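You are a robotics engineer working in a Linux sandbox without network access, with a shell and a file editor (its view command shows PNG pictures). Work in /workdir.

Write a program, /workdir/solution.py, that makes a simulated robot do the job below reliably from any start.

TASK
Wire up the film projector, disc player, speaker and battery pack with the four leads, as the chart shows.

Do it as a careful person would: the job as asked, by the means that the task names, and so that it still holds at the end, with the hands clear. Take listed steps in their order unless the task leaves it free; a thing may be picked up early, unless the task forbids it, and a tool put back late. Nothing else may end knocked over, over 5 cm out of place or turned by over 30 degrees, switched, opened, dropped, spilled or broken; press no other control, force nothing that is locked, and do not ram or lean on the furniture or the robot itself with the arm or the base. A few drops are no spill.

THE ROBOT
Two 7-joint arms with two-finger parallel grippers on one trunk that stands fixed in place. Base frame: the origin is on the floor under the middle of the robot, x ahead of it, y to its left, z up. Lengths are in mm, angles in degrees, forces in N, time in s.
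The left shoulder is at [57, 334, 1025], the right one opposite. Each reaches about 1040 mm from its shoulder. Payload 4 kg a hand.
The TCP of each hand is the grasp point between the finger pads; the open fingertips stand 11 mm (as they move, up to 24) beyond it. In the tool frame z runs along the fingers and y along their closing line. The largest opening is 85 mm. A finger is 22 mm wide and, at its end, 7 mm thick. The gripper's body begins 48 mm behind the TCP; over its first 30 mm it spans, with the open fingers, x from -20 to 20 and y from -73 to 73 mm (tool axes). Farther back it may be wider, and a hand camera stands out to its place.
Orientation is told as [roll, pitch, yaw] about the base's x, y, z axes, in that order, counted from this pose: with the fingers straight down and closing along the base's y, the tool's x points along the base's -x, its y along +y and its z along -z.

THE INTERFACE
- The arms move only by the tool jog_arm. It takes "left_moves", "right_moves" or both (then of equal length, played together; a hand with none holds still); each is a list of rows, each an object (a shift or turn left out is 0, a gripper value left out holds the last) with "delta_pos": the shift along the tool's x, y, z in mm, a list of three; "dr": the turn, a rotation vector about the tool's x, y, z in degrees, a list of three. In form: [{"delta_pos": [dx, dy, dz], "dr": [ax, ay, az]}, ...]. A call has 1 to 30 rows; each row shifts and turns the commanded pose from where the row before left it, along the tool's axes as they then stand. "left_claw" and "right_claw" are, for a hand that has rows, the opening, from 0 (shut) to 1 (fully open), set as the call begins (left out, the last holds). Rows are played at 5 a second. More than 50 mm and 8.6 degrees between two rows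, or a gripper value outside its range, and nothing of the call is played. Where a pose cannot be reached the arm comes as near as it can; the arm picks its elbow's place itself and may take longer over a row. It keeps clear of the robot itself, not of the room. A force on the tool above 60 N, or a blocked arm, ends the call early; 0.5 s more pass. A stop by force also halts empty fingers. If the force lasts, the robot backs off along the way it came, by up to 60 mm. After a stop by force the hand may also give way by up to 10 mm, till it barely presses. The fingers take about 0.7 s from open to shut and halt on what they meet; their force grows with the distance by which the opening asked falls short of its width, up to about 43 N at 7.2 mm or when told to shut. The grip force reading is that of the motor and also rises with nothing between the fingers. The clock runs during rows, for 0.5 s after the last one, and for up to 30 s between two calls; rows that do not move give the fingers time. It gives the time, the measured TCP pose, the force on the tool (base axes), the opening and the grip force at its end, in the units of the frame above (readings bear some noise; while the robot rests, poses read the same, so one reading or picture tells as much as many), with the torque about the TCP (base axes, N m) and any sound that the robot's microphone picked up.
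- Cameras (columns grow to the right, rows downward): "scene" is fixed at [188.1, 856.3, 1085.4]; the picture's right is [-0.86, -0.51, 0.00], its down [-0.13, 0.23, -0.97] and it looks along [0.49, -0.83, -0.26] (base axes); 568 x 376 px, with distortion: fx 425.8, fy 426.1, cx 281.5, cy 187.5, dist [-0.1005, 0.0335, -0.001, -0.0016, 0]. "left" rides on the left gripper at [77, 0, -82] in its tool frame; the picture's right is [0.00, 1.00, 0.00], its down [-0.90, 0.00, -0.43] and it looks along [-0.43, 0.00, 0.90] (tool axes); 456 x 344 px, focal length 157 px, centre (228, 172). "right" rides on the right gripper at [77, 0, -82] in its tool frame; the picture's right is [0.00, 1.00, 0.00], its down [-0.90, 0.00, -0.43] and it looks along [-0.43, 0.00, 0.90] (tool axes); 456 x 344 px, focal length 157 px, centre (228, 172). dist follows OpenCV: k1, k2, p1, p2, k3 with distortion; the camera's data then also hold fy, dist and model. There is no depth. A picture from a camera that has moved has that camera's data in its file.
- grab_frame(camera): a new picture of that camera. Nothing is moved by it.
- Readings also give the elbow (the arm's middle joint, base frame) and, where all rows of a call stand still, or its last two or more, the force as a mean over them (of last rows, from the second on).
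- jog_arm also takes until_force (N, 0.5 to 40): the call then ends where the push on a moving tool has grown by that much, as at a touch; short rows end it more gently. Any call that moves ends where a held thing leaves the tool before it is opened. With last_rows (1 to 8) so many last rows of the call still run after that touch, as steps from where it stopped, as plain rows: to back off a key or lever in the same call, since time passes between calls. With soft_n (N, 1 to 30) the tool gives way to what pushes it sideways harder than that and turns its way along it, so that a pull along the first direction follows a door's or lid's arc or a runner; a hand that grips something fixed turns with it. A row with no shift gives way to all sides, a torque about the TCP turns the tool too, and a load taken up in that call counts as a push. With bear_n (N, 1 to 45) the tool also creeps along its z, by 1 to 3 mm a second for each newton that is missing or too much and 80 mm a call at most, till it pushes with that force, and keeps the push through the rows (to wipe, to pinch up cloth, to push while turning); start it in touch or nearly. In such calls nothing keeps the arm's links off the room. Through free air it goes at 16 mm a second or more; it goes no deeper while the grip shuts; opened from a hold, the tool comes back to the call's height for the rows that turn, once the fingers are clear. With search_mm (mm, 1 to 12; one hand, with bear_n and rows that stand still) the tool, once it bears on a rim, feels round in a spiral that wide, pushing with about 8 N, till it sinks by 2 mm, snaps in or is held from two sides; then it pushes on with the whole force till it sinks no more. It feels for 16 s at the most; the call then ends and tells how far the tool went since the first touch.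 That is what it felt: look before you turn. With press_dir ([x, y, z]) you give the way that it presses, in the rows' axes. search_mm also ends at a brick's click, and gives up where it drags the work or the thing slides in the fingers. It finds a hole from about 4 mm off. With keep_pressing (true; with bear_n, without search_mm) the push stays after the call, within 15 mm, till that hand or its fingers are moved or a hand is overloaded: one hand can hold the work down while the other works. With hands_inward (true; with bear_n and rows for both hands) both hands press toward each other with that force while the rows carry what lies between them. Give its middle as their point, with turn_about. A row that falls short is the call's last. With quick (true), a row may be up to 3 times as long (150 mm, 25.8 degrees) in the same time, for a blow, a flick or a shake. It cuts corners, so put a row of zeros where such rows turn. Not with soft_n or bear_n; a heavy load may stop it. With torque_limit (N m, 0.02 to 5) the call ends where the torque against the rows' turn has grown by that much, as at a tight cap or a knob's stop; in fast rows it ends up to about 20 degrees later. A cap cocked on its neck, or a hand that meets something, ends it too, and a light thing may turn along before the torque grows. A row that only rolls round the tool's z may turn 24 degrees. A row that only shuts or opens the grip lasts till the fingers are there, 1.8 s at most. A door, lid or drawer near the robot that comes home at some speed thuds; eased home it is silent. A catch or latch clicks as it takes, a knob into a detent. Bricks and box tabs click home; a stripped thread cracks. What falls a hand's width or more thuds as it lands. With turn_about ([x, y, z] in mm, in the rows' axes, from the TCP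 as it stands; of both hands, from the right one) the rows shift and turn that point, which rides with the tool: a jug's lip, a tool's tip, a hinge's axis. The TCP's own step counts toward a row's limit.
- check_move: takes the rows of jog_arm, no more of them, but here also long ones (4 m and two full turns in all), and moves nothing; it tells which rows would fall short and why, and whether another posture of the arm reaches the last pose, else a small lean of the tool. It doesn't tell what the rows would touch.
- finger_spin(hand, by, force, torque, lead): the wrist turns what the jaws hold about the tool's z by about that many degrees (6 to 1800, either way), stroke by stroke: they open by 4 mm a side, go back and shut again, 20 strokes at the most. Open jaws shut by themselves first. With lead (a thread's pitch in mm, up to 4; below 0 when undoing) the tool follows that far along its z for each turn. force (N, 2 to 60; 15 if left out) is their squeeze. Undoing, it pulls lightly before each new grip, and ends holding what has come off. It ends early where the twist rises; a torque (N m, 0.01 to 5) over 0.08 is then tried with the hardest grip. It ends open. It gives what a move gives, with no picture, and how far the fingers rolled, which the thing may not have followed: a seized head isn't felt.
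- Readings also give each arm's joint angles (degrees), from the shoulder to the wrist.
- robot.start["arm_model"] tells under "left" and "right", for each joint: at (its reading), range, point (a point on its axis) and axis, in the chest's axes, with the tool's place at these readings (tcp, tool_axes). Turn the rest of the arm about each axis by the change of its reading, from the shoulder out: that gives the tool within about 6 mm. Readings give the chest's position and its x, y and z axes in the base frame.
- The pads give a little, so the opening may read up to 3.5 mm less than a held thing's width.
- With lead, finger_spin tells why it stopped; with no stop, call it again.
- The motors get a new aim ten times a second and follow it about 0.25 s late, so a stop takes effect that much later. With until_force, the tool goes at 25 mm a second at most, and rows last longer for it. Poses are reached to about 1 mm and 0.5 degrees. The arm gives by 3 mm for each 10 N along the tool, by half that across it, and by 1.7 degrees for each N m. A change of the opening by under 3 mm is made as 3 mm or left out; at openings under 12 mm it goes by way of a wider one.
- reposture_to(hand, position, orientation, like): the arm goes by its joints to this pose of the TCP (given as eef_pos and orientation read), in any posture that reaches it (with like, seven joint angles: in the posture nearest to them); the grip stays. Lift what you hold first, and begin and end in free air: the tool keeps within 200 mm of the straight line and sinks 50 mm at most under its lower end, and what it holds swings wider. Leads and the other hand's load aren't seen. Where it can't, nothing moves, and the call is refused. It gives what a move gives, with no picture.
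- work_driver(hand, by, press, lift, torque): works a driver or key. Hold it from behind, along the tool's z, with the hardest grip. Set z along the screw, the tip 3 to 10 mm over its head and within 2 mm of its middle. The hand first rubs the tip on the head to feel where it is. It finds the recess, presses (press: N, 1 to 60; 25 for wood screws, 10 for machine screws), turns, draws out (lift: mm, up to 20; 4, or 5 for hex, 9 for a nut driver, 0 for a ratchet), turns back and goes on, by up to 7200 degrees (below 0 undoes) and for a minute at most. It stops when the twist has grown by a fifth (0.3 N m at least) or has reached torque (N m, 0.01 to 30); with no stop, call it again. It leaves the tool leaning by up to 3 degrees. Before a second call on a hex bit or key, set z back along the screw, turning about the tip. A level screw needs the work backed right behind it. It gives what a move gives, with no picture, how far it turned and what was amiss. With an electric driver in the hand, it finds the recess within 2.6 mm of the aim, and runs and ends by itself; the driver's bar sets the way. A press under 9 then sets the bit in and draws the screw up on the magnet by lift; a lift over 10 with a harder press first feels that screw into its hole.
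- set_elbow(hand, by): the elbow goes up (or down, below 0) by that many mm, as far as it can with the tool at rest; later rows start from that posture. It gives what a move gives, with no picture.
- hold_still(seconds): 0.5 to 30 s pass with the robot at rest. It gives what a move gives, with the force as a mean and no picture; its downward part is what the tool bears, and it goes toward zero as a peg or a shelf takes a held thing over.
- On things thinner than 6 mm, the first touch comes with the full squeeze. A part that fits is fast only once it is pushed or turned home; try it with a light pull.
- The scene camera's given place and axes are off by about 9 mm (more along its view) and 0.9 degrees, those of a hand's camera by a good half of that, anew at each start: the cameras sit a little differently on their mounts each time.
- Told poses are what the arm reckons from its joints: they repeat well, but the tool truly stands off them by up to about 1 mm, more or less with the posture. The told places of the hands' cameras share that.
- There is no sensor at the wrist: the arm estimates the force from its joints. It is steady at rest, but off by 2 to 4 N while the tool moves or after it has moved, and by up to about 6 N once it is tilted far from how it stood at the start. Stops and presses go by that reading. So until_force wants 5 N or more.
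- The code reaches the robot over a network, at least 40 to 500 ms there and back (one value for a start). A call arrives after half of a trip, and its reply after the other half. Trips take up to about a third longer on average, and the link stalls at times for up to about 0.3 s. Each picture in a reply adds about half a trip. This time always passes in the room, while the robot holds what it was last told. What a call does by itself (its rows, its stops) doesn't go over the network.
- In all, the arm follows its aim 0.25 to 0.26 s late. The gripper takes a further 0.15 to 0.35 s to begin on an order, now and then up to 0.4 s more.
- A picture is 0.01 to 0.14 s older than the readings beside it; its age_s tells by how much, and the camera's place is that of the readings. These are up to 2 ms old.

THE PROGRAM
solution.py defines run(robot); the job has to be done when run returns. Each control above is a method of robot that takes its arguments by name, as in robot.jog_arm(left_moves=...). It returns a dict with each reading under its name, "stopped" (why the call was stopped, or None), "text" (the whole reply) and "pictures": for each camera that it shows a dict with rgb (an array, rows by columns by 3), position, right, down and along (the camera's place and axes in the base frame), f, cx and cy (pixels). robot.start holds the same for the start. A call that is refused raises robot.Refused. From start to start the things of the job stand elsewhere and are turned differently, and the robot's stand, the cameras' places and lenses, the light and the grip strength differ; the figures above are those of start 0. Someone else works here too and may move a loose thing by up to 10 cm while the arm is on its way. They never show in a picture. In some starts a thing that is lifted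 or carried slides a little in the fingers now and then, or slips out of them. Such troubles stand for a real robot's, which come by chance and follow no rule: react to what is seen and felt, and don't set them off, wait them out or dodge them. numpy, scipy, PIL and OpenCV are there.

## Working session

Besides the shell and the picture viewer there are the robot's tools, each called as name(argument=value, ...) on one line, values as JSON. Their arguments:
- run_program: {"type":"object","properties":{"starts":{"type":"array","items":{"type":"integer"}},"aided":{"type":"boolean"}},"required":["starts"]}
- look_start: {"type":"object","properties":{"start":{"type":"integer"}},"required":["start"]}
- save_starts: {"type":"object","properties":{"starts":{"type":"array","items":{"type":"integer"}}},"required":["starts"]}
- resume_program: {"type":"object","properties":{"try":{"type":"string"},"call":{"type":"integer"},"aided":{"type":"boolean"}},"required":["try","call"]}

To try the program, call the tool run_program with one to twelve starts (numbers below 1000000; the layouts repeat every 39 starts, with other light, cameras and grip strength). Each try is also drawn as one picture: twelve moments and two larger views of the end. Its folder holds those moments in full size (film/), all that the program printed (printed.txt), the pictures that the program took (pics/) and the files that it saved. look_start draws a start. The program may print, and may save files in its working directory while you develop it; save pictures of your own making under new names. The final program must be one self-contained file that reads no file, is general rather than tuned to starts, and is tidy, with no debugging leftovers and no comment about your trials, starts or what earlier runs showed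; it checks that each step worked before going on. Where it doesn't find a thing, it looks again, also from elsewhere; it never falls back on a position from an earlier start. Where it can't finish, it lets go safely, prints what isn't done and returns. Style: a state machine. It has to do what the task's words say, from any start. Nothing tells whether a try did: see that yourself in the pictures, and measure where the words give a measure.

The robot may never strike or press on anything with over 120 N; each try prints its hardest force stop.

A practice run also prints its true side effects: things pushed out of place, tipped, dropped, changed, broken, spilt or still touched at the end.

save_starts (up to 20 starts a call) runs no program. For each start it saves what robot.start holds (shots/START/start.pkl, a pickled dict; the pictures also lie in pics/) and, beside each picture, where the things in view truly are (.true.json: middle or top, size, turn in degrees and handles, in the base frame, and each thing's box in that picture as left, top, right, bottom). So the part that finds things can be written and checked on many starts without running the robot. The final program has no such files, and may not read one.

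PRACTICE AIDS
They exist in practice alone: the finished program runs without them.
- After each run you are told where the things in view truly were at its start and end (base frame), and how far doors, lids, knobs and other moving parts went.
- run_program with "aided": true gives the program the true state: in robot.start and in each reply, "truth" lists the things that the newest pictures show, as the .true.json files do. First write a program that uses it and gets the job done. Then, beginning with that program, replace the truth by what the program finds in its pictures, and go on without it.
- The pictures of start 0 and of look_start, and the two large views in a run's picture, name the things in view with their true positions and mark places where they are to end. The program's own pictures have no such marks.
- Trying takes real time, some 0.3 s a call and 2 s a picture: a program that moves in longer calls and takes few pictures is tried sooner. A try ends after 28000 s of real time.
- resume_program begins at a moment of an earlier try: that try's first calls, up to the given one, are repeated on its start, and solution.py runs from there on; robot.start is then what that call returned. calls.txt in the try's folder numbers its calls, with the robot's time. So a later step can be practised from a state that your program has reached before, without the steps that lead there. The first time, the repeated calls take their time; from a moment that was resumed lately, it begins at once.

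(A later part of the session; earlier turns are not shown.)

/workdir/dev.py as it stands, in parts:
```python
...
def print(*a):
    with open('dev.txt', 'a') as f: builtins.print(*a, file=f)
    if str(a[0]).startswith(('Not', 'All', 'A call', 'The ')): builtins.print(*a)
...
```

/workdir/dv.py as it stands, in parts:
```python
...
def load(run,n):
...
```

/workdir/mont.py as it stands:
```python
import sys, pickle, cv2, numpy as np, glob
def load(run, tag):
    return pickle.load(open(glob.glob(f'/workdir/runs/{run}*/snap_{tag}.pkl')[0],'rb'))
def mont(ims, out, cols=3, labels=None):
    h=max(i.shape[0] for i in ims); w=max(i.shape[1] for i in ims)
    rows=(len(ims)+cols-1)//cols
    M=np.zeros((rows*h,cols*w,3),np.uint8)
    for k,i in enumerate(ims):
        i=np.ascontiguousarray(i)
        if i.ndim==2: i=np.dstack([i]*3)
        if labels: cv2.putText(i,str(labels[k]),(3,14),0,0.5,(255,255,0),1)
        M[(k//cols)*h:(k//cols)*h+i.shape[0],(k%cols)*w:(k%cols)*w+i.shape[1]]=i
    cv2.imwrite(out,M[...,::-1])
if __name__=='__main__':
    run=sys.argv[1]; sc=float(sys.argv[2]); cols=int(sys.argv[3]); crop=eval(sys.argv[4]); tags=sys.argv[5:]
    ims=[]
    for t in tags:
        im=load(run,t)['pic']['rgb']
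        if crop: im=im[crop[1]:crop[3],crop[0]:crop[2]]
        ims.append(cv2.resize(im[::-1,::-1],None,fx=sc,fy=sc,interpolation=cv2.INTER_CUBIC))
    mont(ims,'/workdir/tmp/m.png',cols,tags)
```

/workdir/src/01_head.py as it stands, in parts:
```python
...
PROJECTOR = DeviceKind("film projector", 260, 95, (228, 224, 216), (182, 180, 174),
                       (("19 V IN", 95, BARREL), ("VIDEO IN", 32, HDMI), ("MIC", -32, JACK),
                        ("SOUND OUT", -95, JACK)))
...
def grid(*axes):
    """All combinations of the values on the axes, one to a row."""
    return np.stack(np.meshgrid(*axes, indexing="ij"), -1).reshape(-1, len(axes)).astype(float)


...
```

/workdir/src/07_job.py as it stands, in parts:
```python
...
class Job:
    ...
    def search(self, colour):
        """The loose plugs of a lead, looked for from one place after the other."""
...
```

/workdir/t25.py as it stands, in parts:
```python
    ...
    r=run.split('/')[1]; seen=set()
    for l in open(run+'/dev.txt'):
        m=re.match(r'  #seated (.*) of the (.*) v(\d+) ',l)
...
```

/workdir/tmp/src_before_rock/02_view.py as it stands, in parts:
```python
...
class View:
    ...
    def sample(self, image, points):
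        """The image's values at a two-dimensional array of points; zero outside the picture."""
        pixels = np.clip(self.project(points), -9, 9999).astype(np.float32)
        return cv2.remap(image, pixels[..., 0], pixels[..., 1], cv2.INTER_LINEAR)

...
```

View /workdir/tmp/m.png

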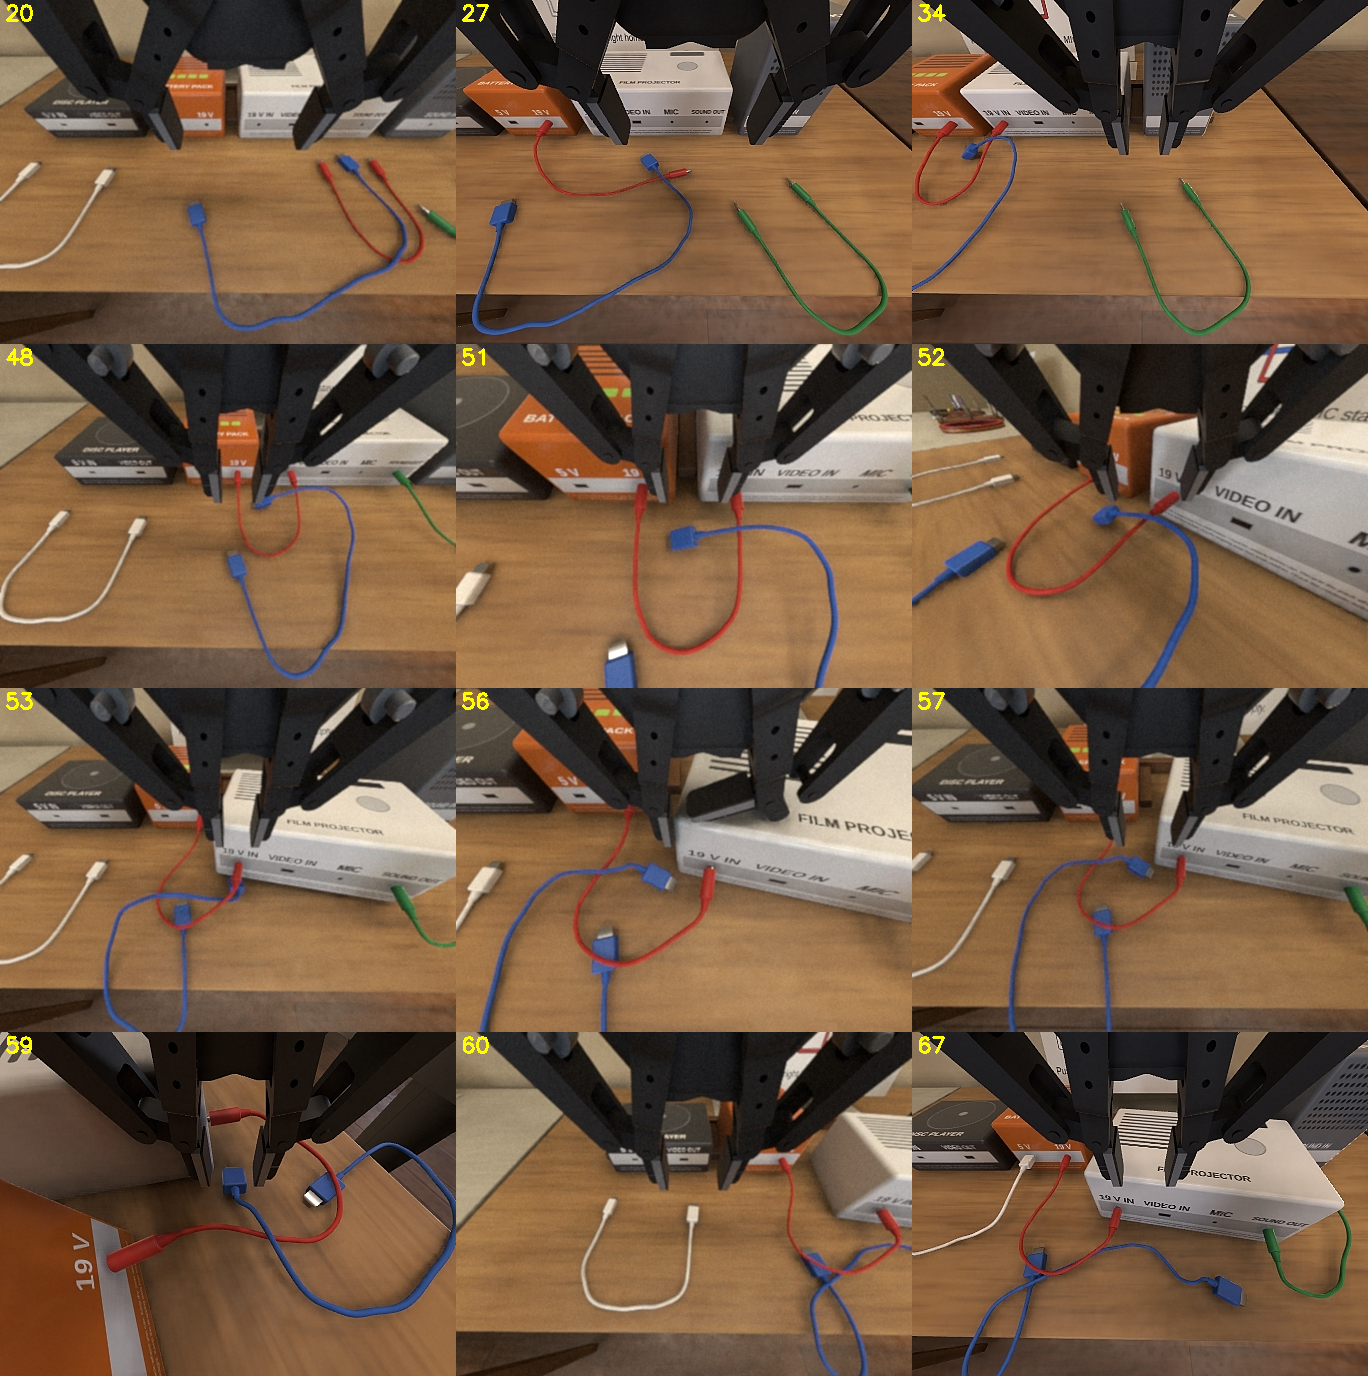

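```bash
cd /workdir && cat > t27.py <<'EOF'
from dv import *
import re,os,sys
from PIL import Image
tiles=[]
for s in range(39):
    runs=[r for r in sorted(glob.glob(f'runs/0[12]*_start{s}')) if os.path.exists(r+'/dev.txt') and os.path.exists(r+'/v001.pkl')]
    im=np.zeros((200,330,3),np.uint8)
    if runs:
        r=runs[-1]; m=[re.search(r'v(\d+)',l)[1] for l in open(r+'/dev.txt') if '#calibrate' in l]
        if m:
            d=load(r[5:],int(m[0])+1); v=d['v']; b=d['bench']; f=b.faces[PROJECTOR].origin
            pts=grid(f[0]+20-1.5*np.arange(200),f[1]+270-1.5*np.arange(330),(742,)).reshape(200,330,3)
            im=np.clip(v.sample(v.rgb,pts),0,255).astype(np.uint8)
    cv2.putText(im,str(s),(5,20),0,0.7,(255,255,0),2); tiles.append(im)
tiles.append(0*tiles[0])
Image.fromarray(np.vstack([np.hstack(tiles[i:i+5]) for i in range(0,40,5)])).save('tmp/m.png')
EOF
python t27.py
```

```text
(no output)
```

View /workdir/tmp/m.png

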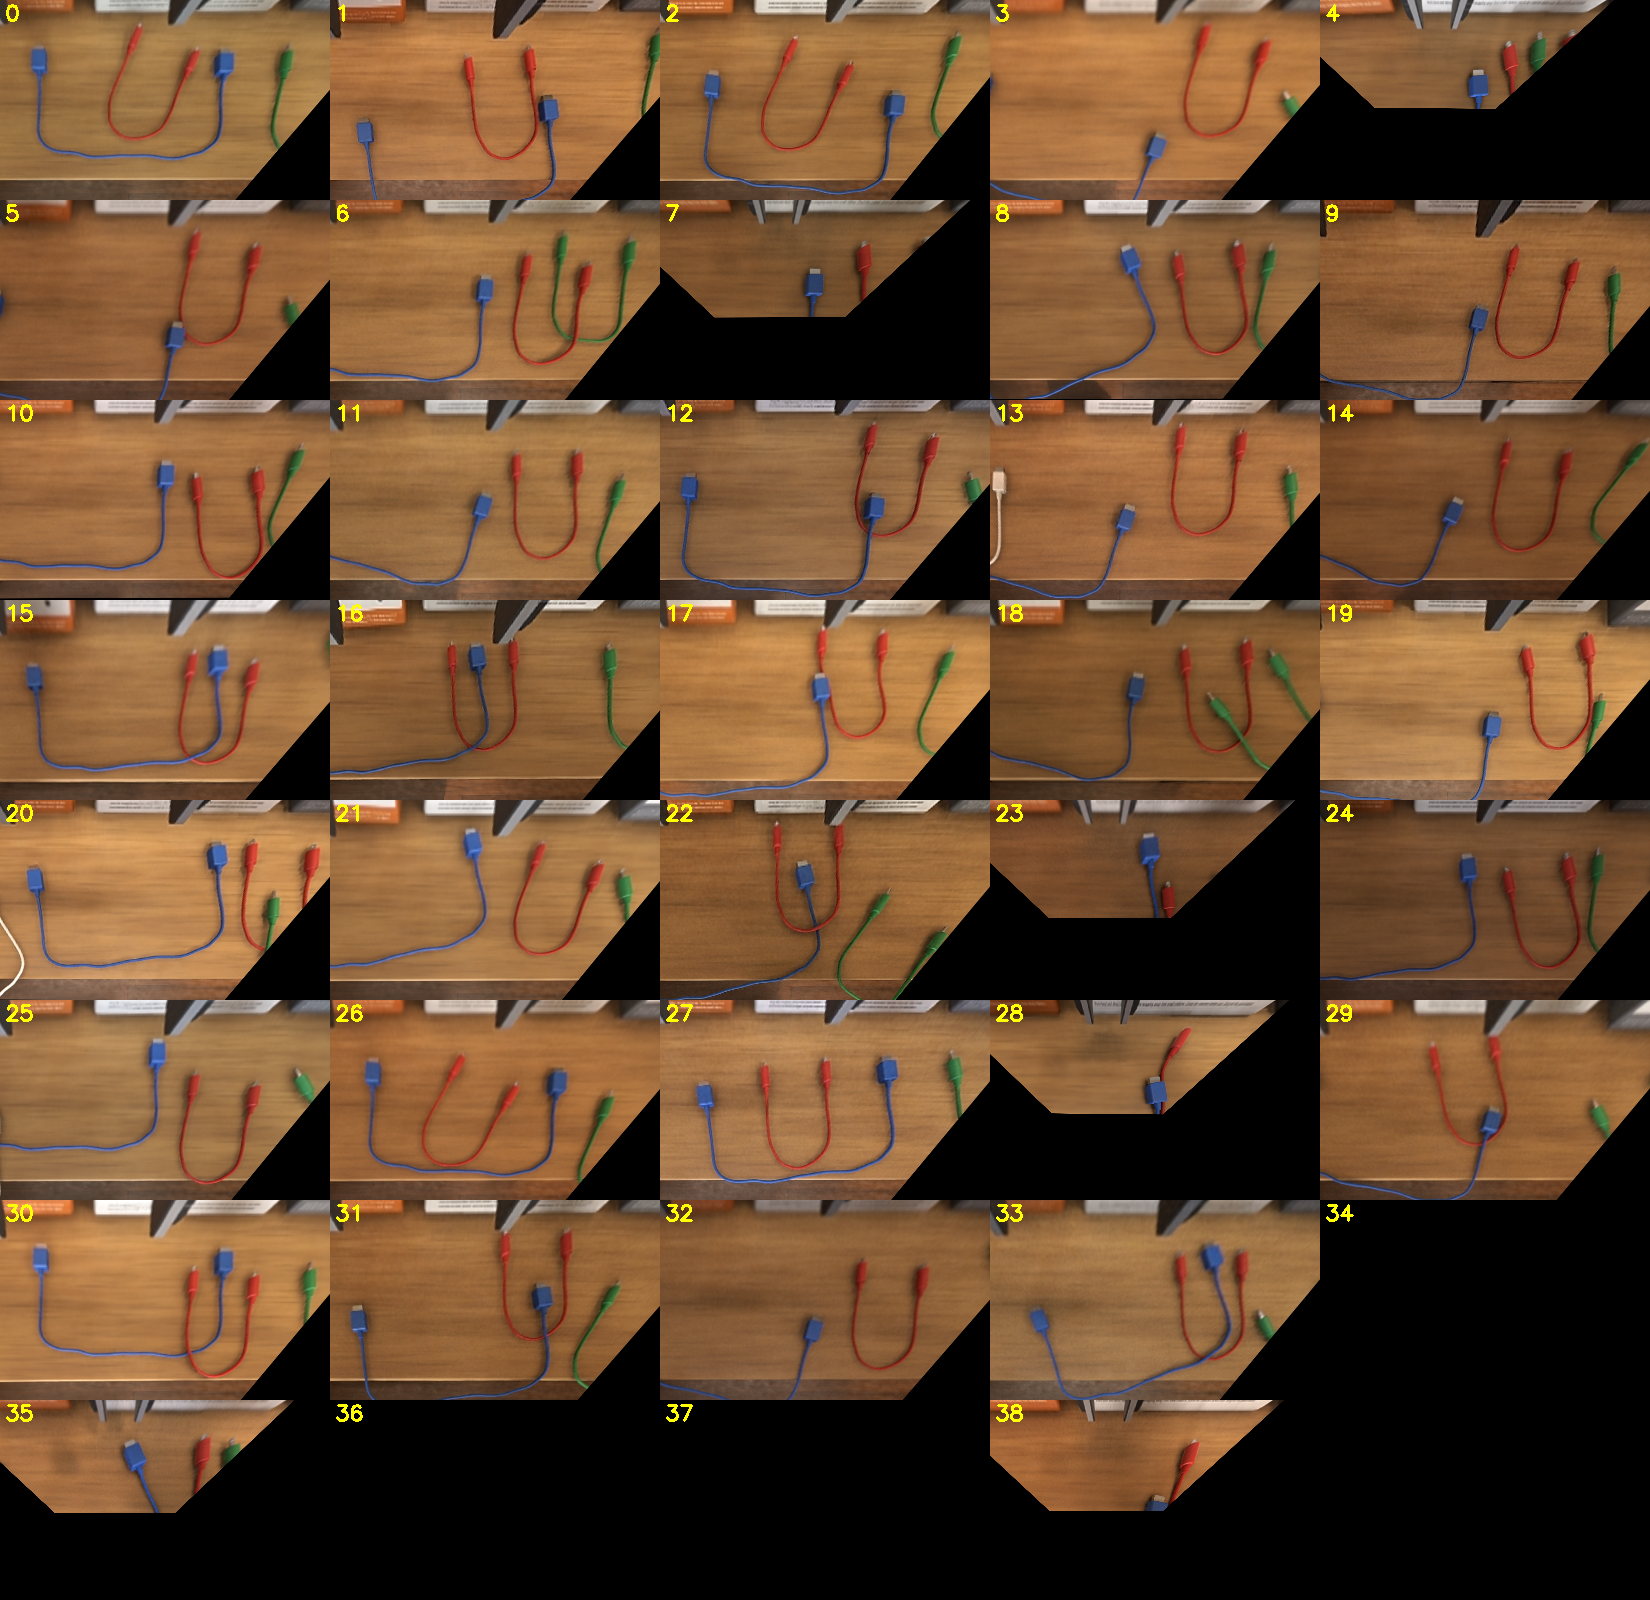

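```bash
cd /workdir && grep -v "#press\|#sees\|#hold\|#seated\|#locate" runs/021_start15/dev.txt | sed -n 22,52p | cut -c1-170; grep -n "check_move" runs/021_start15/calls.txt | sed -n 1,40p | tr '\n' ';'; python - <<'EOF'
import pickle
d=pickle.load(open('/workdir/shots/15/start.pkl','rb'))
for a in ('left','right'): print(d['arm_model'][a]['range'], d['arm_model'][a]['at'])
EOF
```

```text
  #push -> RELEASE v46 t=203 right
SOUND IN of the speaker: plugged in
  #search blue [('HDMI', array([630. , 221.8]), 5, 0.88), ('HDMI', array([687.4,  33.8]), -88, 0.88)]
  #plan right TUG [-52.4   3.9] 0.5 21 21 [ 682.    72.3  765.7 -148.4  -12. ]
VIDEO IN of the film projector: the fingers came down on something
  #grip -> CHOOSE v49 t=227 right
  #search blue [('HDMI', array([630.6, 222.5]), 7, 0.87), ('HDMI', array([688.6,  32.7]), -88, 0.78)]
VIDEO IN of the film projector: there is no room for the fingers at the plug
  #approach -> CHOOSE v51 t=245 
  #search blue [('HDMI', array([630.3, 222.1]), 7, 0.88), ('HDMI', array([688.6,  32.4]), -89, 0.78)]
VIDEO IN of the film projector: there is no room for the fingers at the plug
  #approach -> CHOOSE v53 t=265 
  #search white [('USB-C', array([624.1, 432.6]), -17, 0.89), ('USB-A', array([584.8, 297.7]), -17, 0.9)]
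  #plan left PLUG_IN [-14.5   0. ] 0.8 6 6 [575.7 301.1 767.7 -16.8  20. ]
  #grip -> SIGHT v57 t=286 left
  #push -> RELEASE v60 t=299 left
5 V of the battery pack: plugged in
  #search blue [('HDMI', array([629.7, 222.2]), 6, 0.88), ('HDMI', array([688.4,  32.7]), -88, 0.79)]
  #plan left PLUG_IN [-14.5   0. ] 0.8 6 6 [620.4 221.5 767.5   4.9  20. ]
  #grip -> SIGHT v64 t=316 left
  #push -> RELEASE v67 t=335 left
VIDEO OUT of the disc player: plugged in
  #search white [('USB-C', array([626.6, 429.1]), 17, 0.89)]
  #plan left PLUG_IN [-14.5   0. ] 0.8 6 6 [616.9 426.4 767.7  16.3  20. ]
  #grip -> SIGHT v71 t=350 left
  #push -> RELEASE v74 t=362 left
5 V IN of the disc player: plugged in
  #search blue [('HDMI', array([690.6,  28.5]), -103, 0.77)]
VIDEO IN of the film projector: there is no room for the fingers at the plug
  #approach -> CHOOSE v76 t=377 
  #search blue [('HDMI', array([691.4,  29.7]), -106, 0.76)]
46:46 60.0 s check_move;86:86 105.0 s check_move;127:127 148.7 s check_move;159:159 179.3 s check_move;192:192 216.6 s check_move;193:193 216.7 s check_move;194:194 216.8 s check_move;195:195 216.9 s check_move;220:220 277.2 s check_move;250:250 307.2 s check_move;288:288 342.8 s check_move;323:323 399.7 s check_move;324:324 399.8 s check_move;354:354 493.8 s check_move;355:355 493.8 s check_move;373:373 541.7 s check_move;374:374 541.8 s check_move;410:410 656.3 s check_move;411:411 656.4 s check_move;435:435 723.1 s check_move;436:436 723.1 s check_move;454:454 774.4 s check_move;455:455 774.4 s check_move;491:491 886.9 s check_move;492:492 886.9 s check_move;510:510 938.1 s check_move;511:511 938.2 s check_move;529:529 988.3 s check_move;530:530 988.4 s check_move;[[-175.0, 175.0], [-126.0, 126.0], [-175.0, 175.0], [2.0, 145.0], [-175.0, 175.0], [-117.0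, 117.0], [-175.0, 175.0]] [-45.59, 32.17, -84.15, 85.17, 32.06, 90.95, 142.75]
[[-175.0, 175.0], [-126.0, 126.0], [-175.0, 175.0], [2.0, 145.0], [-175.0, 175.0], [-117.0, 117.0], [-175.0, 175.0]] [12.33, 21.1, -26.59, 77.33, 9.33, 83.7, 141.61]
```

```bash
cd /workdir && wc -l src/*.py dev.py && cat src/01_head.py src/02_view.py src/03_devices.py
```

```text
  237 src/01_head.py
   59 src/02_view.py
  199 src/03_devices.py
  253 src/04_plugs.py
  156 src/05_arm.py
  132 src/06_grasp.py
  595 src/07_job.py
   90 dev.py
 1721 total
"""Wires up the film projector, disc player, speaker and battery pack as the chart shows.

The program is a state machine (see Job). It finds the devices, calibrates both hand cameras
on their sockets, and then takes one plug after the other from the table to its socket.
Lengths are in mm, angles in degrees and forces in N, all in the base frame unless told otherwise.
"""
import collections
import enum
import functools
import itertools
from dataclasses import dataclass, replace

import cv2
import numpy as np
from scipy.optimize import least_squares
from scipy.spatial.transform import Rotation

# ---------------------------------------------------------------------------------------------
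# The things of the job
# ---------------------------------------------------------------------------------------------

TABLE_GUESS = 740.0          # usual height of a table; each hand measures the true one
TABLE_RGB = (165, 115, 60)
SOCKET_HEIGHT = 36.0         # of a socket's middle over the table
STRIP_HALF = 12.0            # half height of the light strip that bears the sockets
STRIP_INSET = 5.5            # from the strip's ends to the device's sides
DEVICE_DEPTH = 160.0
SLEEVE = 11.0                # length of the sleeve between a plug's body and its cord
CORD = 4.6                   # thickness of a cord


@dataclass(frozen=True)
class PlugKind:
    """A plug. Its origin is the middle of its body's front, and its x runs towards its pin."""
    name: str
    colour: str
    width: float
    height: float
    length: float
    pin: float
    hole: tuple
    is_round: bool


USB_C = PlugKind("USB-C", "white", 13, 9, 26, 7, (9.3, 3.4), False)
USB_A = PlugKind("USB-A", "white", 17, 10, 26, 10, (13.0, 5.4), False)
HDMI = PlugKind("HDMI", "blue", 21, 12, 27, 9, (14.8, 5.3), False)
BARREL = PlugKind("barrel", "red", 12, 12, 27, 10, (6.1, 6.1), True)
JACK = PlugKind("jack", "green", 11, 11, 27, 14, (4.0, 4.0), True)
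KINDS = (USB_C, USB_A, HDMI, BARREL, JACK)
LEAD_RGB = {"white": (250, 230, 185), "blue": (50, 77, 120), "red": (178, 50, 34), "green": (60, 120, 54)}


@dataclass(frozen=True)
class DeviceKind:
    """A device. Its origin is on the table under the middle of its face, and its x runs into it."""
    name: str
    width: float
    height: float
    body_rgb: tuple
    strip_rgb: tuple
    sockets: tuple           # each: label, distance to the left of the middle, plug kind


BATTERY = DeviceKind("battery pack", 130, 95, (195, 90, 35), (190, 185, 178),
                     (("5 V", 33, USB_A), ("19 V", -33, BARREL)))
PROJECTOR = DeviceKind("film projector", 260, 95, (228, 224, 216), (182, 180, 174),
                       (("19 V IN", 95, BARREL), ("VIDEO IN", 32, HDMI), ("MIC", -32, JACK),
                        ("SOUND OUT", -95, JACK)))
PLAYER = DeviceKind("disc player", 190, 68, (62, 58, 58), (215, 210, 202),
                    (("5 V IN", 45, USB_C), ("VIDEO OUT", -45, HDMI)))
SPEAKER = DeviceKind("speaker", 120, 170, (108, 106, 106), (220, 215, 205), (("SOUND IN", 0, JACK),))
DEVICES = (BATTERY, PROJECTOR, PLAYER, SPEAKER)


@dataclass(frozen=True)
class Socket:
    device: DeviceKind
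    label: str
    offset: float
    kind: PlugKind

    @property
    def place(self):
        """Its middle, in the device's frame."""
        return 0.0, self.offset, SOCKET_HEIGHT

    def __str__(self):
        return f"{self.label} of the {self.device.name}"


SOCKETS = [Socket(device, *entry) for device in DEVICES for entry in device.sockets]


def socket_of(device, label):
    return next(socket for socket in SOCKETS if (socket.device, socket.label) == (device, label))


CHART = {                    # MIC stays empty
    "white": (socket_of(PLAYER, "5 V IN"), socket_of(BATTERY, "5 V")),
    "blue": (socket_of(PLAYER, "VIDEO OUT"), socket_of(PROJECTOR, "VIDEO IN")),
    "red": (socket_of(BATTERY, "19 V"), socket_of(PROJECTOR, "19 V IN")),
    "green": (socket_of(PROJECTOR, "SOUND OUT"), socket_of(SPEAKER, "SOUND IN")),
}
WIRED = tuple(itertools.chain(*CHART.values()))

# ---------------------------------------------------------------------------------------------
# Geometry
# ---------------------------------------------------------------------------------------------

FINGERS_DOWN = np.diag([-1.0, 1.0, -1.0])
UP = np.array([0.0, 0.0, 1.0])


def euler(roll, pitch, yaw):
    return Rotation.from_euler("xyz", (roll, pitch, yaw), degrees=True).as_matrix()


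def wrap(angle):
    return (angle + 180.0) % 360.0 - 180.0


def grid(*axes):
    """All combinations of the values on the axes, one to a row."""
    return np.stack(np.meshgrid(*axes, indexing="ij"), -1).reshape(-1, len(axes)).astype(float)


def span(low, high, step):
    return np.linspace(low, high, max(2, int(np.ceil((high - low) / step)) + 1))


@dataclass(frozen=True)
class Pose:
    """A place and axes (the columns of a matrix)."""
    origin: np.ndarray
    axes: np.ndarray

    def __matmul__(self, other):
        return Pose(self.outer(other.origin), self.axes @ other.axes)

    def inverse(self):
        return Pose(-self.origin @ self.axes, self.axes.T)

    def outer(self, points):
        return self.origin + np.asarray(points, float) @ self.axes.T

    def inner(self, points):
        return (np.asarray(points, float) - self.origin) @ self.axes

    def moved(self, x=0.0, y=0.0, z=0.0):
        """Shifted along its own axes."""
        return Pose(self.outer((x, y, z)), self.axes)

    def plus(self, shift):
        """Shifted along the base's axes."""
        return Pose(self.origin + shift, self.axes)

    def turn_to(self, other):
        """The rotation vector, in its own axes, that turns it like the other."""
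        return Rotation.from_matrix(self.axes.T @ other.axes).as_rotvec(degrees=True)

    def turned(self, turn):
        """Turned by a rotation vector in its own axes."""
        return Pose(self.origin, self.axes @ Rotation.from_rotvec(turn, degrees=True).as_matrix())

    @property
    def yaw(self):
        return np.degrees(np.arctan2(-self.axes[0, 1], self.axes[1, 1]))

    @property
    def pitch(self):
        return -np.degrees(np.arcsin(self.axes[2, 0]))


def level_pose(x, y, z, yaw=0.0, pitch=0.0):
    return Pose(np.array([x, y, z], float), euler(0, pitch, yaw))


def hand_pose(x, y, z, yaw=0.0, lean=0.0, roll=0.0):
    """A hand with the fingers down, or leaning so that they point ahead by that angle."""
    return Pose(np.array([x, y, z], float), euler(roll, -lean, yaw) @ FINGERS_DOWN)


def hand_place(hand):
    """The x, y, z, yaw, lean and roll of a hand."""
    roll, pitch, yaw = Rotation.from_matrix(hand.axes @ FINGERS_DOWN).as_euler("xyz", degrees=True)
    return np.array([*hand.origin, yaw, -pitch, roll])


def box_distance(points, low, high):
    """Distance of points from a box along the axes; below zero inside it."""
    out = np.maximum(np.subtract(low, points), np.subtract(points, high))
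    return np.linalg.norm(np.maximum(out, 0), axis=-1) + np.minimum(out.max(-1), 0)


# ---------------------------------------------------------------------------------------------
# The gripper's shape, in the tool frame
# ---------------------------------------------------------------------------------------------

FULL_OPENING = 85.0
FINGER_HALF = 11.0
FINGER_THICKNESS = 7.0


def finger_reach(opening):
    """How far the fingertips stand beyond the TCP; they swing on links as they shut."""
    return np.sqrt(57.2 ** 2 - (opening / 2 - 5) ** 2) - 32.8


def finger_solids(opening):
    """Corner points of convex solids that hold the fingers, their links and the palm."""
    tip, half = finger_reach(opening), opening / 2
    solids = [grid((-20, 20), (-40, 40), (-78, -46))]
    for side in (-1, 1):
        solids.append(np.vstack([grid((-FINGER_HALF, FINGER_HALF), (side * half, side * (half + thickness)), (z,))
                                 for z, thickness in ((tip, FINGER_THICKNESS + 0.5), (tip - 18, 14), (tip - 42, 14))]))
        solids.append(np.vstack([grid((-14, 14), (side * (half + 1), side * (half + 30)), (tip - 40,)),
                                 grid((-20, 20), (side * 6, side * 73), (-70,))]))
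    return solids


@functools.cache
def hand_points(opening):
    """Points all over the hand, with its camera, its cable box and the wrist."""
    parts = []
    for solid in finger_solids(opening):
        parts += [solid] + [np.linspace(a, b, 7)[1:-1] for a, b in itertools.combinations(solid, 2)]
    around = np.radians(np.arange(0, 360, 20))
    for z in span(-240, -78, 15):
        radius = 38 if z > -150 else 46
        parts.append(np.stack([radius * np.cos(around), radius * np.sin(around), np.full_like(around, z)], 1))
    parts.append(grid((-58,), span(-20, 20, 10), span(-120, -83, 10)))
    parts.append(grid((66, 97), (-18, 0, 18), (-115, -83)))
    parts.append(grid((76,), span(-48, 48, 16), (-170, -140)))
    return np.vstack(parts)


# ---------------------------------------------------------------------------------------------
# Pictures
# ---------------------------------------------------------------------------------------------


class View:
    """A hand camera's picture. mount holds the camera's shift and turn from its told pose."""
    NEAREST = 10.0

    def __init__(self, picture, hand, opening, mount=None):
        self.rgb = picture["rgb"].astype(np.float32)
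        self.focal, self.centre = picture["f"], np.array([picture["cx"], picture["cy"]])
        u, _, vt = np.linalg.svd(np.stack([picture[key] for key in ("right", "down", "along")], 1))
        self.told = Pose(np.array(picture["position"], float), u @ vt)
        self.hand, self.calibrated = hand, mount is not None
        self.camera = self.mounted(mount) if self.calibrated else self.told
        fingers = [hand.outer(solid) for solid in finger_solids(opening)]
        self.clear = 1.0 - self.covered(fingers, margin=0 if self.calibrated else 10)

    def mounted(self, mount):
        return self.told.moved(*mount[:3]).turned(mount[3:])

    def project(self, points, camera=None):
        seen = (camera or self.camera).inner(points)
        return self.centre + self.focal * seen[..., :2] / np.maximum(seen[..., 2:], 1e-3)

    def pixel_size(self, point):
        return self.camera.inner(point)[2] / self.focal

    def on_plane(self, pixels, plane):
        """Where the pixels' rays meet the plane x = 0 of a pose."""
        rays = np.concatenate([(pixels - self.centre) / self.focal, np.ones(pixels.shape[:-1] + (1,))], -1)
        rays = rays @ self.camera.axes.T @ plane.axes
        eye = plane.inner(self.camera.origin)
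        return eye - rays * (eye[0] / rays[..., :1])

    def sample(self, image, points):
        """The image's values at a two-dimensional array of points; zero outside the picture."""
        pixels = np.clip(self.project(points), -9, 9999).astype(np.float32)
        return cv2.remap(image, pixels[..., 0], pixels[..., 1], cv2.INTER_LINEAR)

    def covered(self, solids, margin):
        """The pixels that these convex solids cover, widened by a margin."""
        mask = np.zeros(self.rgb.shape[:2], np.uint8)
        for corners in solids:
            depth = self.camera.inner(corners)[:, 2] - self.NEAREST
            cuts = [a + (b - a) * p / (p - q) for a, p in zip(corners, depth) if p > 0
                    for b, q in zip(corners[depth < 0], depth[depth < 0])]
            if depth.max() > 0:
                pixels = self.project(np.vstack([corners[depth > 0], *cuts]))
                cv2.fillConvexPoly(mask, cv2.convexHull(np.round(16 * pixels).astype(np.int32)), 1, shift=4)
        return cv2.dilate(mask, np.ones((2 * margin + 1,) * 2, np.uint8)).astype(np.float32)


def face_points(face, lefts, heights):
    """Points on a device's face, as rows of heights and columns of distances to the left."""
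    return face.outer(grid((0,), heights, lefts)[:, (0, 2, 1)].reshape(len(heights), len(lefts), 3))


# ---------------------------------------------------------------------------------------------
# Finding the devices and their sockets
# ---------------------------------------------------------------------------------------------


def face_pattern(device):
    """Points on a device's face and on the table before it, with the log of their colours."""
    end = device.width / 2 - STRIP_INSET
    along = span(-end + 3, end - 3, device.width / 11)
    beside = SOCKET_HEIGHT + np.array([-7, 7])
    body = [6, 20, 52, 62] + ([75, 87] if device.height > 90 else [])
    parts = [(grid((0,), along, beside), device.strip_rgb),
             (grid((0,), (-end + 3, end - 3), (30, 34, 38, 42)), device.strip_rgb),
             (grid((0,), (-end - 3, end + 3), span(26, 46, 3)), device.body_rgb),
             (grid((0,), along, body), device.body_rgb),
             (grid((-12,), along, (0,)), TABLE_RGB),
             (grid((0,), (-end - 12, end + 12), (2, 5)), TABLE_RGB)]
    colours = np.vstack([np.tile(np.log(np.add(rgb, 15.0)), (len(points), 1)) for points, rgb in parts])
    return np.vstack([points for points, _ in parts]), colours


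def face_scores(view, device, places):
    """How well the picture correlates with the face at each place (rows of x, y, z, yaw)."""
    points, colours = face_pattern(device)
    image = np.dstack([np.log(view.rgb + 15.0), view.clear])
    scores = []
    for part in np.array_split(places, 1 + len(places) // 4000):
        yaw = np.radians(part[:, 3:])
        world = np.stack([part[:, 0:1] + np.cos(yaw) * points[:, 0] - np.sin(yaw) * points[:, 1],
                          part[:, 1:2] + np.sin(yaw) * points[:, 0] + np.cos(yaw) * points[:, 1],
                          part[:, 2:3] + points[:, 2]], -1)
        got = view.sample(image, world)
        seen = (got[..., 3:] > 0.99).astype(np.float32)
        count = seen.sum(1, keepdims=True) + 1e-6
        found, wanted = (seen * (v - (seen * v).sum(1, keepdims=True) / count)
                         for v in (got[..., :3], colours[None].astype(np.float32)))
        power = [(v * v).sum((1, 2)) + 1e-6 for v in (found, wanted)]
        likeness = (found * wanted).sum((1, 2)) / np.sqrt(power[0] * power[1])
        contrast = np.minimum(1.0, 2.0 * np.sqrt(np.minimum(power[0] / power[1], power[1] / power[0])))
        before = got[:, points[:, 0] < 0]
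        bare_wood = np.minimum(1.0, 1.5 * (before[..., 0] - before[..., 2] > 0.45).mean(1))
        scores.append(likeness * contrast * bare_wood * np.minimum(1.0, 2.2 * count.ravel() / len(points)))
    return np.concatenate(scores)


def search_face(view, device, places):
    """The best of the places, refined, with its score."""
    scores = face_scores(view, device, places)
    best = places[scores.argmax()]
    for shift, turn in ((3.0, 2.0), (1.0, 0.7)):
        steps = np.arange(-4, 5)
        places = best + grid(shift * steps, shift * steps, (0,), turn * steps)
        scores = face_scores(view, device, places)
        best = places[scores.argmax()]
    return level_pose(*best), scores.max()


class HoleMap:
    """How much like a socket's dark hole the face looks, up to a reach round the hole's place."""
    STEP = 0.25

    def __init__(self, view, face, offset, kind, reach, border):
        self.middle = np.array([offset, SOCKET_HEIGHT])
        self.slack = int(reach / self.STEP)
        self.likeness = np.zeros((2 * self.slack + 1,) * 2, np.float32)
        size = view.pixel_size(face.outer((0, *self.middle)))
        if not 0 < size < 0.6 * min(kind.hole):
            return
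        half = np.array(kind.hole) / 2
        extent = np.round((half + border) / self.STEP).astype(int)
        across, up = np.meshgrid(*(self.STEP * np.arange(-n, n + 1) for n in extent))
        hole = np.hypot(across, up) < half[0] if kind.is_round else (abs(across) < half[0]) & (abs(up) < half[1])
        hole = cv2.GaussianBlur(hole.astype(np.float32), (0, 0), 0.7 * size / self.STEP)
        points = face_points(face, *(m + self.STEP * np.arange(-n, n + 1)
                                     for m, n in zip(self.middle, extent + self.slack)))
        patch = view.sample(view.rgb.mean(2), points)
        inside, around, clear = (cv2.matchTemplate(image, weight / weight.sum(), cv2.TM_CCORR) for image, weight in
                                 ((patch, hole ** 3), (patch, (1 - hole) ** 3), (view.sample(view.clear, points), hole)))
        self.likeness = cv2.matchTemplate(patch, 1 - hole, cv2.TM_CCOEFF_NORMED)
        self.likeness[(inside > 0.75 * around) | (around < 20) | (clear < 0.9)] = 0

    def cells(self, spots):
        return np.round((spots - self.middle) / self.STEP).astype(int) + self.slack

    def merit(self, spots):
        """The best likeness near each of these spots on the face, from 0 (no hole) to 1."""
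        near = cv2.GaussianBlur(cv2.dilate(self.likeness, np.ones((13, 13), np.uint8)), (0, 0), 2)
        column, row = np.clip(self.cells(spots) + 1, 0, len(near) + 1).T
        return np.clip((np.pad(near, 1)[row, column] - 0.6) / 0.4, 0, 1)

    def peak(self, spot):
        """The middle of the hole that shows near that spot, or None."""
        cells = np.moveaxis(np.indices(self.likeness.shape)[::-1], 0, -1)
        near = self.likeness * (np.linalg.norm(cells - self.cells(spot), axis=-1) * self.STEP < 3.0)
        best = cells.reshape(-1, 2)[near.argmax()]
        if near.max() < 0.8 or abs(best - self.slack).max() > self.slack - 3:
            return None
        weight = np.clip(self.likeness - near.max() + 0.04, 0, None)
        weight *= np.linalg.norm(cells - best, axis=-1) * self.STEP < 1.5
        return self.middle + self.STEP * (np.tensordot(weight, cells, 2) / weight.sum() - self.slack)


def find_holes(view, sockets, face, reach, border=4.0):
    """Those of a face's sockets that show as holes, with the face up to reach off: the pixel of each."""
    maps = [HoleMap(view, face, socket.offset, socket.kind, reach + 3, border) for socket in sockets]
    errors = grid(span(-reach, reach, 4), span(-reach, reach, 1.5), span(-reach / 2, reach / 2, 1.5), (-6, -3, 0, 3, 6))
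    turn = np.radians(errors[:, 3])
    spots = []
    for socket in sockets:
        points = errors[:, :3] + socket.offset * np.stack([-np.sin(turn), np.cos(turn), 0 * turn], 1) + SOCKET_HEIGHT * UP
        spots.append(view.on_plane(view.project(face.outer(points)), face)[:, 1:])
    merit = sum(holes.merit(places) for holes, places in zip(maps, spots))
    best = np.argmax(merit - 0.05 * np.linalg.norm(errors / (reach, reach, reach, 10), axis=1))
    peaks = {socket: holes.peak(places[best]) for socket, holes, places in zip(sockets, maps, spots)}
    return {socket: view.project(face.outer((0, *peak))) for socket, peak in peaks.items() if peak is not None}


def find_strip_edge(view, device, face):
    """Pixels along the lower edge of the strip."""
    step = 0.25
    lefts = span(-device.width / 2 + 12, device.width / 2 - 12, 3.0)
    heights = SOCKET_HEIGHT - STRIP_HALF + step * np.arange(-20, 21)
    points = face_points(face, lefts, heights)
    contrast = np.subtract(device.strip_rgb, device.body_rgb).astype(np.float32)
    profile = view.sample(view.rgb @ (contrast / np.linalg.norm(contrast)), points)
    slope = np.gradient(cv2.GaussianBlur(profile, (1, 9), 2), axis=0)
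    peak = slope.max(0)
    usable = (view.sample(view.clear, points).min(0) > 0.99) & (peak > 0)
    usable &= abs(slope.argmax(0) - 20) < 15
    if usable.sum() < 8:
        return np.zeros((0, 2))
    usable &= peak > 0.4 * np.median(peak[usable])
    weight = np.clip(slope - 0.6 * peak, 0, None)[:, usable]
    weight[abs(np.arange(41)[:, None] - slope.argmax(0)[usable]) > 8] = 0
    edge = (weight * heights[:, None]).sum(0) / weight.sum(0)
    return view.project(face.outer(np.stack([0 * edge, lefts[usable], edge], 1)))


def refine_face(view, device, sockets, face, reach, border=4.0):
    """Fits a face's place to its empty sockets and its yaw to its strip. Gives it and the sockets seen."""
    holes = find_holes(view, sockets, face, reach, border) if sockets else {}
    firmness = (0.01, 0.01 if holes else 2.0, 10.0 if view.calibrated else 0.1, (6 / reach) ** 2, 0.7)
    for use_edge in (False, True, True):
        edge = find_strip_edge(view, device, face) if use_edge else np.zeros((0, 2))
        start = np.array([*face.origin, face.yaw, 0.0])

        def misfit(p):
            pose = level_pose(*p[:4])
            off_line = view.on_plane(edge, pose)[:, 2] - (SOCKET_HEIGHT - STRIP_HALF + p[4])
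            off_hole = [2.0 * (view.project(pose.outer(socket.place)) - pixel) for socket, pixel in holes.items()]
            return np.concatenate([off_line, *off_hole, (p - start) * firmness])

        face = level_pose(*least_squares(misfit, start, loss="cauchy" if use_edge else "linear", f_scale=0.6).x[:4])
    return face, [socket for socket, pixel in holes.items()
                  if np.linalg.norm(view.project(face.outer(socket.place)) - pixel) < 1.5]


PAD_HALF, PAD_LENGTH = 5.8, 37.5                              # of both light pads together, when they are shut
SEAM = np.array([FINGER_HALF, 0.0, finger_reach(0) - PAD_LENGTH])     # their rear end, on the camera's side


def find_seam(view):
    """The pixel at which the seam between the shut fingers' pads ends, or None."""
    step, slack = 0.1, 80
    across, along = step * np.arange(-100 - slack, 101 + slack), step * np.arange(-25 - slack, 151 + slack)
    points = view.hand.outer(SEAM + grid((0,), across, along)).reshape(len(across), len(along), 3)
    pads = np.outer(1 + np.tanh(PAD_HALF - abs(across[slack:-slack])), 1 + np.tanh(along[slack:-slack] / 1.5))
    likeness = cv2.matchTemplate(view.sample(view.rgb.mean(2), points), pads.astype(np.float32), cv2.TM_CCOEFF_NORMED)
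    best = np.array(np.unravel_index(likeness.argmax(), likeness.shape))
    return view.project(view.hand.outer(SEAM + (0, *(step * (best - slack))))) if likeness.max() > 0.7 else None


def calibrate(sightings, seams, faces):
    """Solves for a camera's mount, the table's height and the faces from holes seen in several views.

    Each sighting is a view, a socket and its pixel; each seam a view and the pixel of the fingers' seam.
    Also gives the likely error of the mount.
    """
    devices = list({socket.device: None for _, socket, _ in sightings})
    start = np.concatenate([np.zeros(6), [TABLE_GUESS]] + [[*faces[d].origin[:2], faces[d].yaw] for d in devices])
    doubt = np.array([30.0] * 3 + [3.0] * 3 + [100.0] + [300.0, 300.0, 20.0] * len(devices))

    def poses(p):
        return {d: level_pose(p[7 + 3 * i], p[8 + 3 * i], p[6], p[9 + 3 * i]) for i, d in enumerate(devices)}

    def misfit(p):
        placed = poses(p)
        cameras = {view: view.mounted(p[:6]) for view in {sighting[0] for sighting in sightings}}
        errors = [view.project(placed[socket.device].outer(socket.place), cameras[view]) - pixel
                  for view, socket, pixel in sightings]
        errors += [10 * (view.project(view.hand.outer(SEAM), view.mounted(p[:6])) - pixel) for view, pixel in seams]
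        return np.concatenate(errors + [(p - start) / doubt])

    fit = least_squares(misfit, start, loss="soft_l1", f_scale=0.3)
    scatter = max(0.15, 1.5 * np.median(abs(fit.fun[:2 * len(sightings)])))
    error = scatter * np.sqrt(np.diag(np.linalg.inv(fit.jac.T @ fit.jac))[:3].sum())
    return fit.x[:6], fit.x[6], poses(fit.x), error
```

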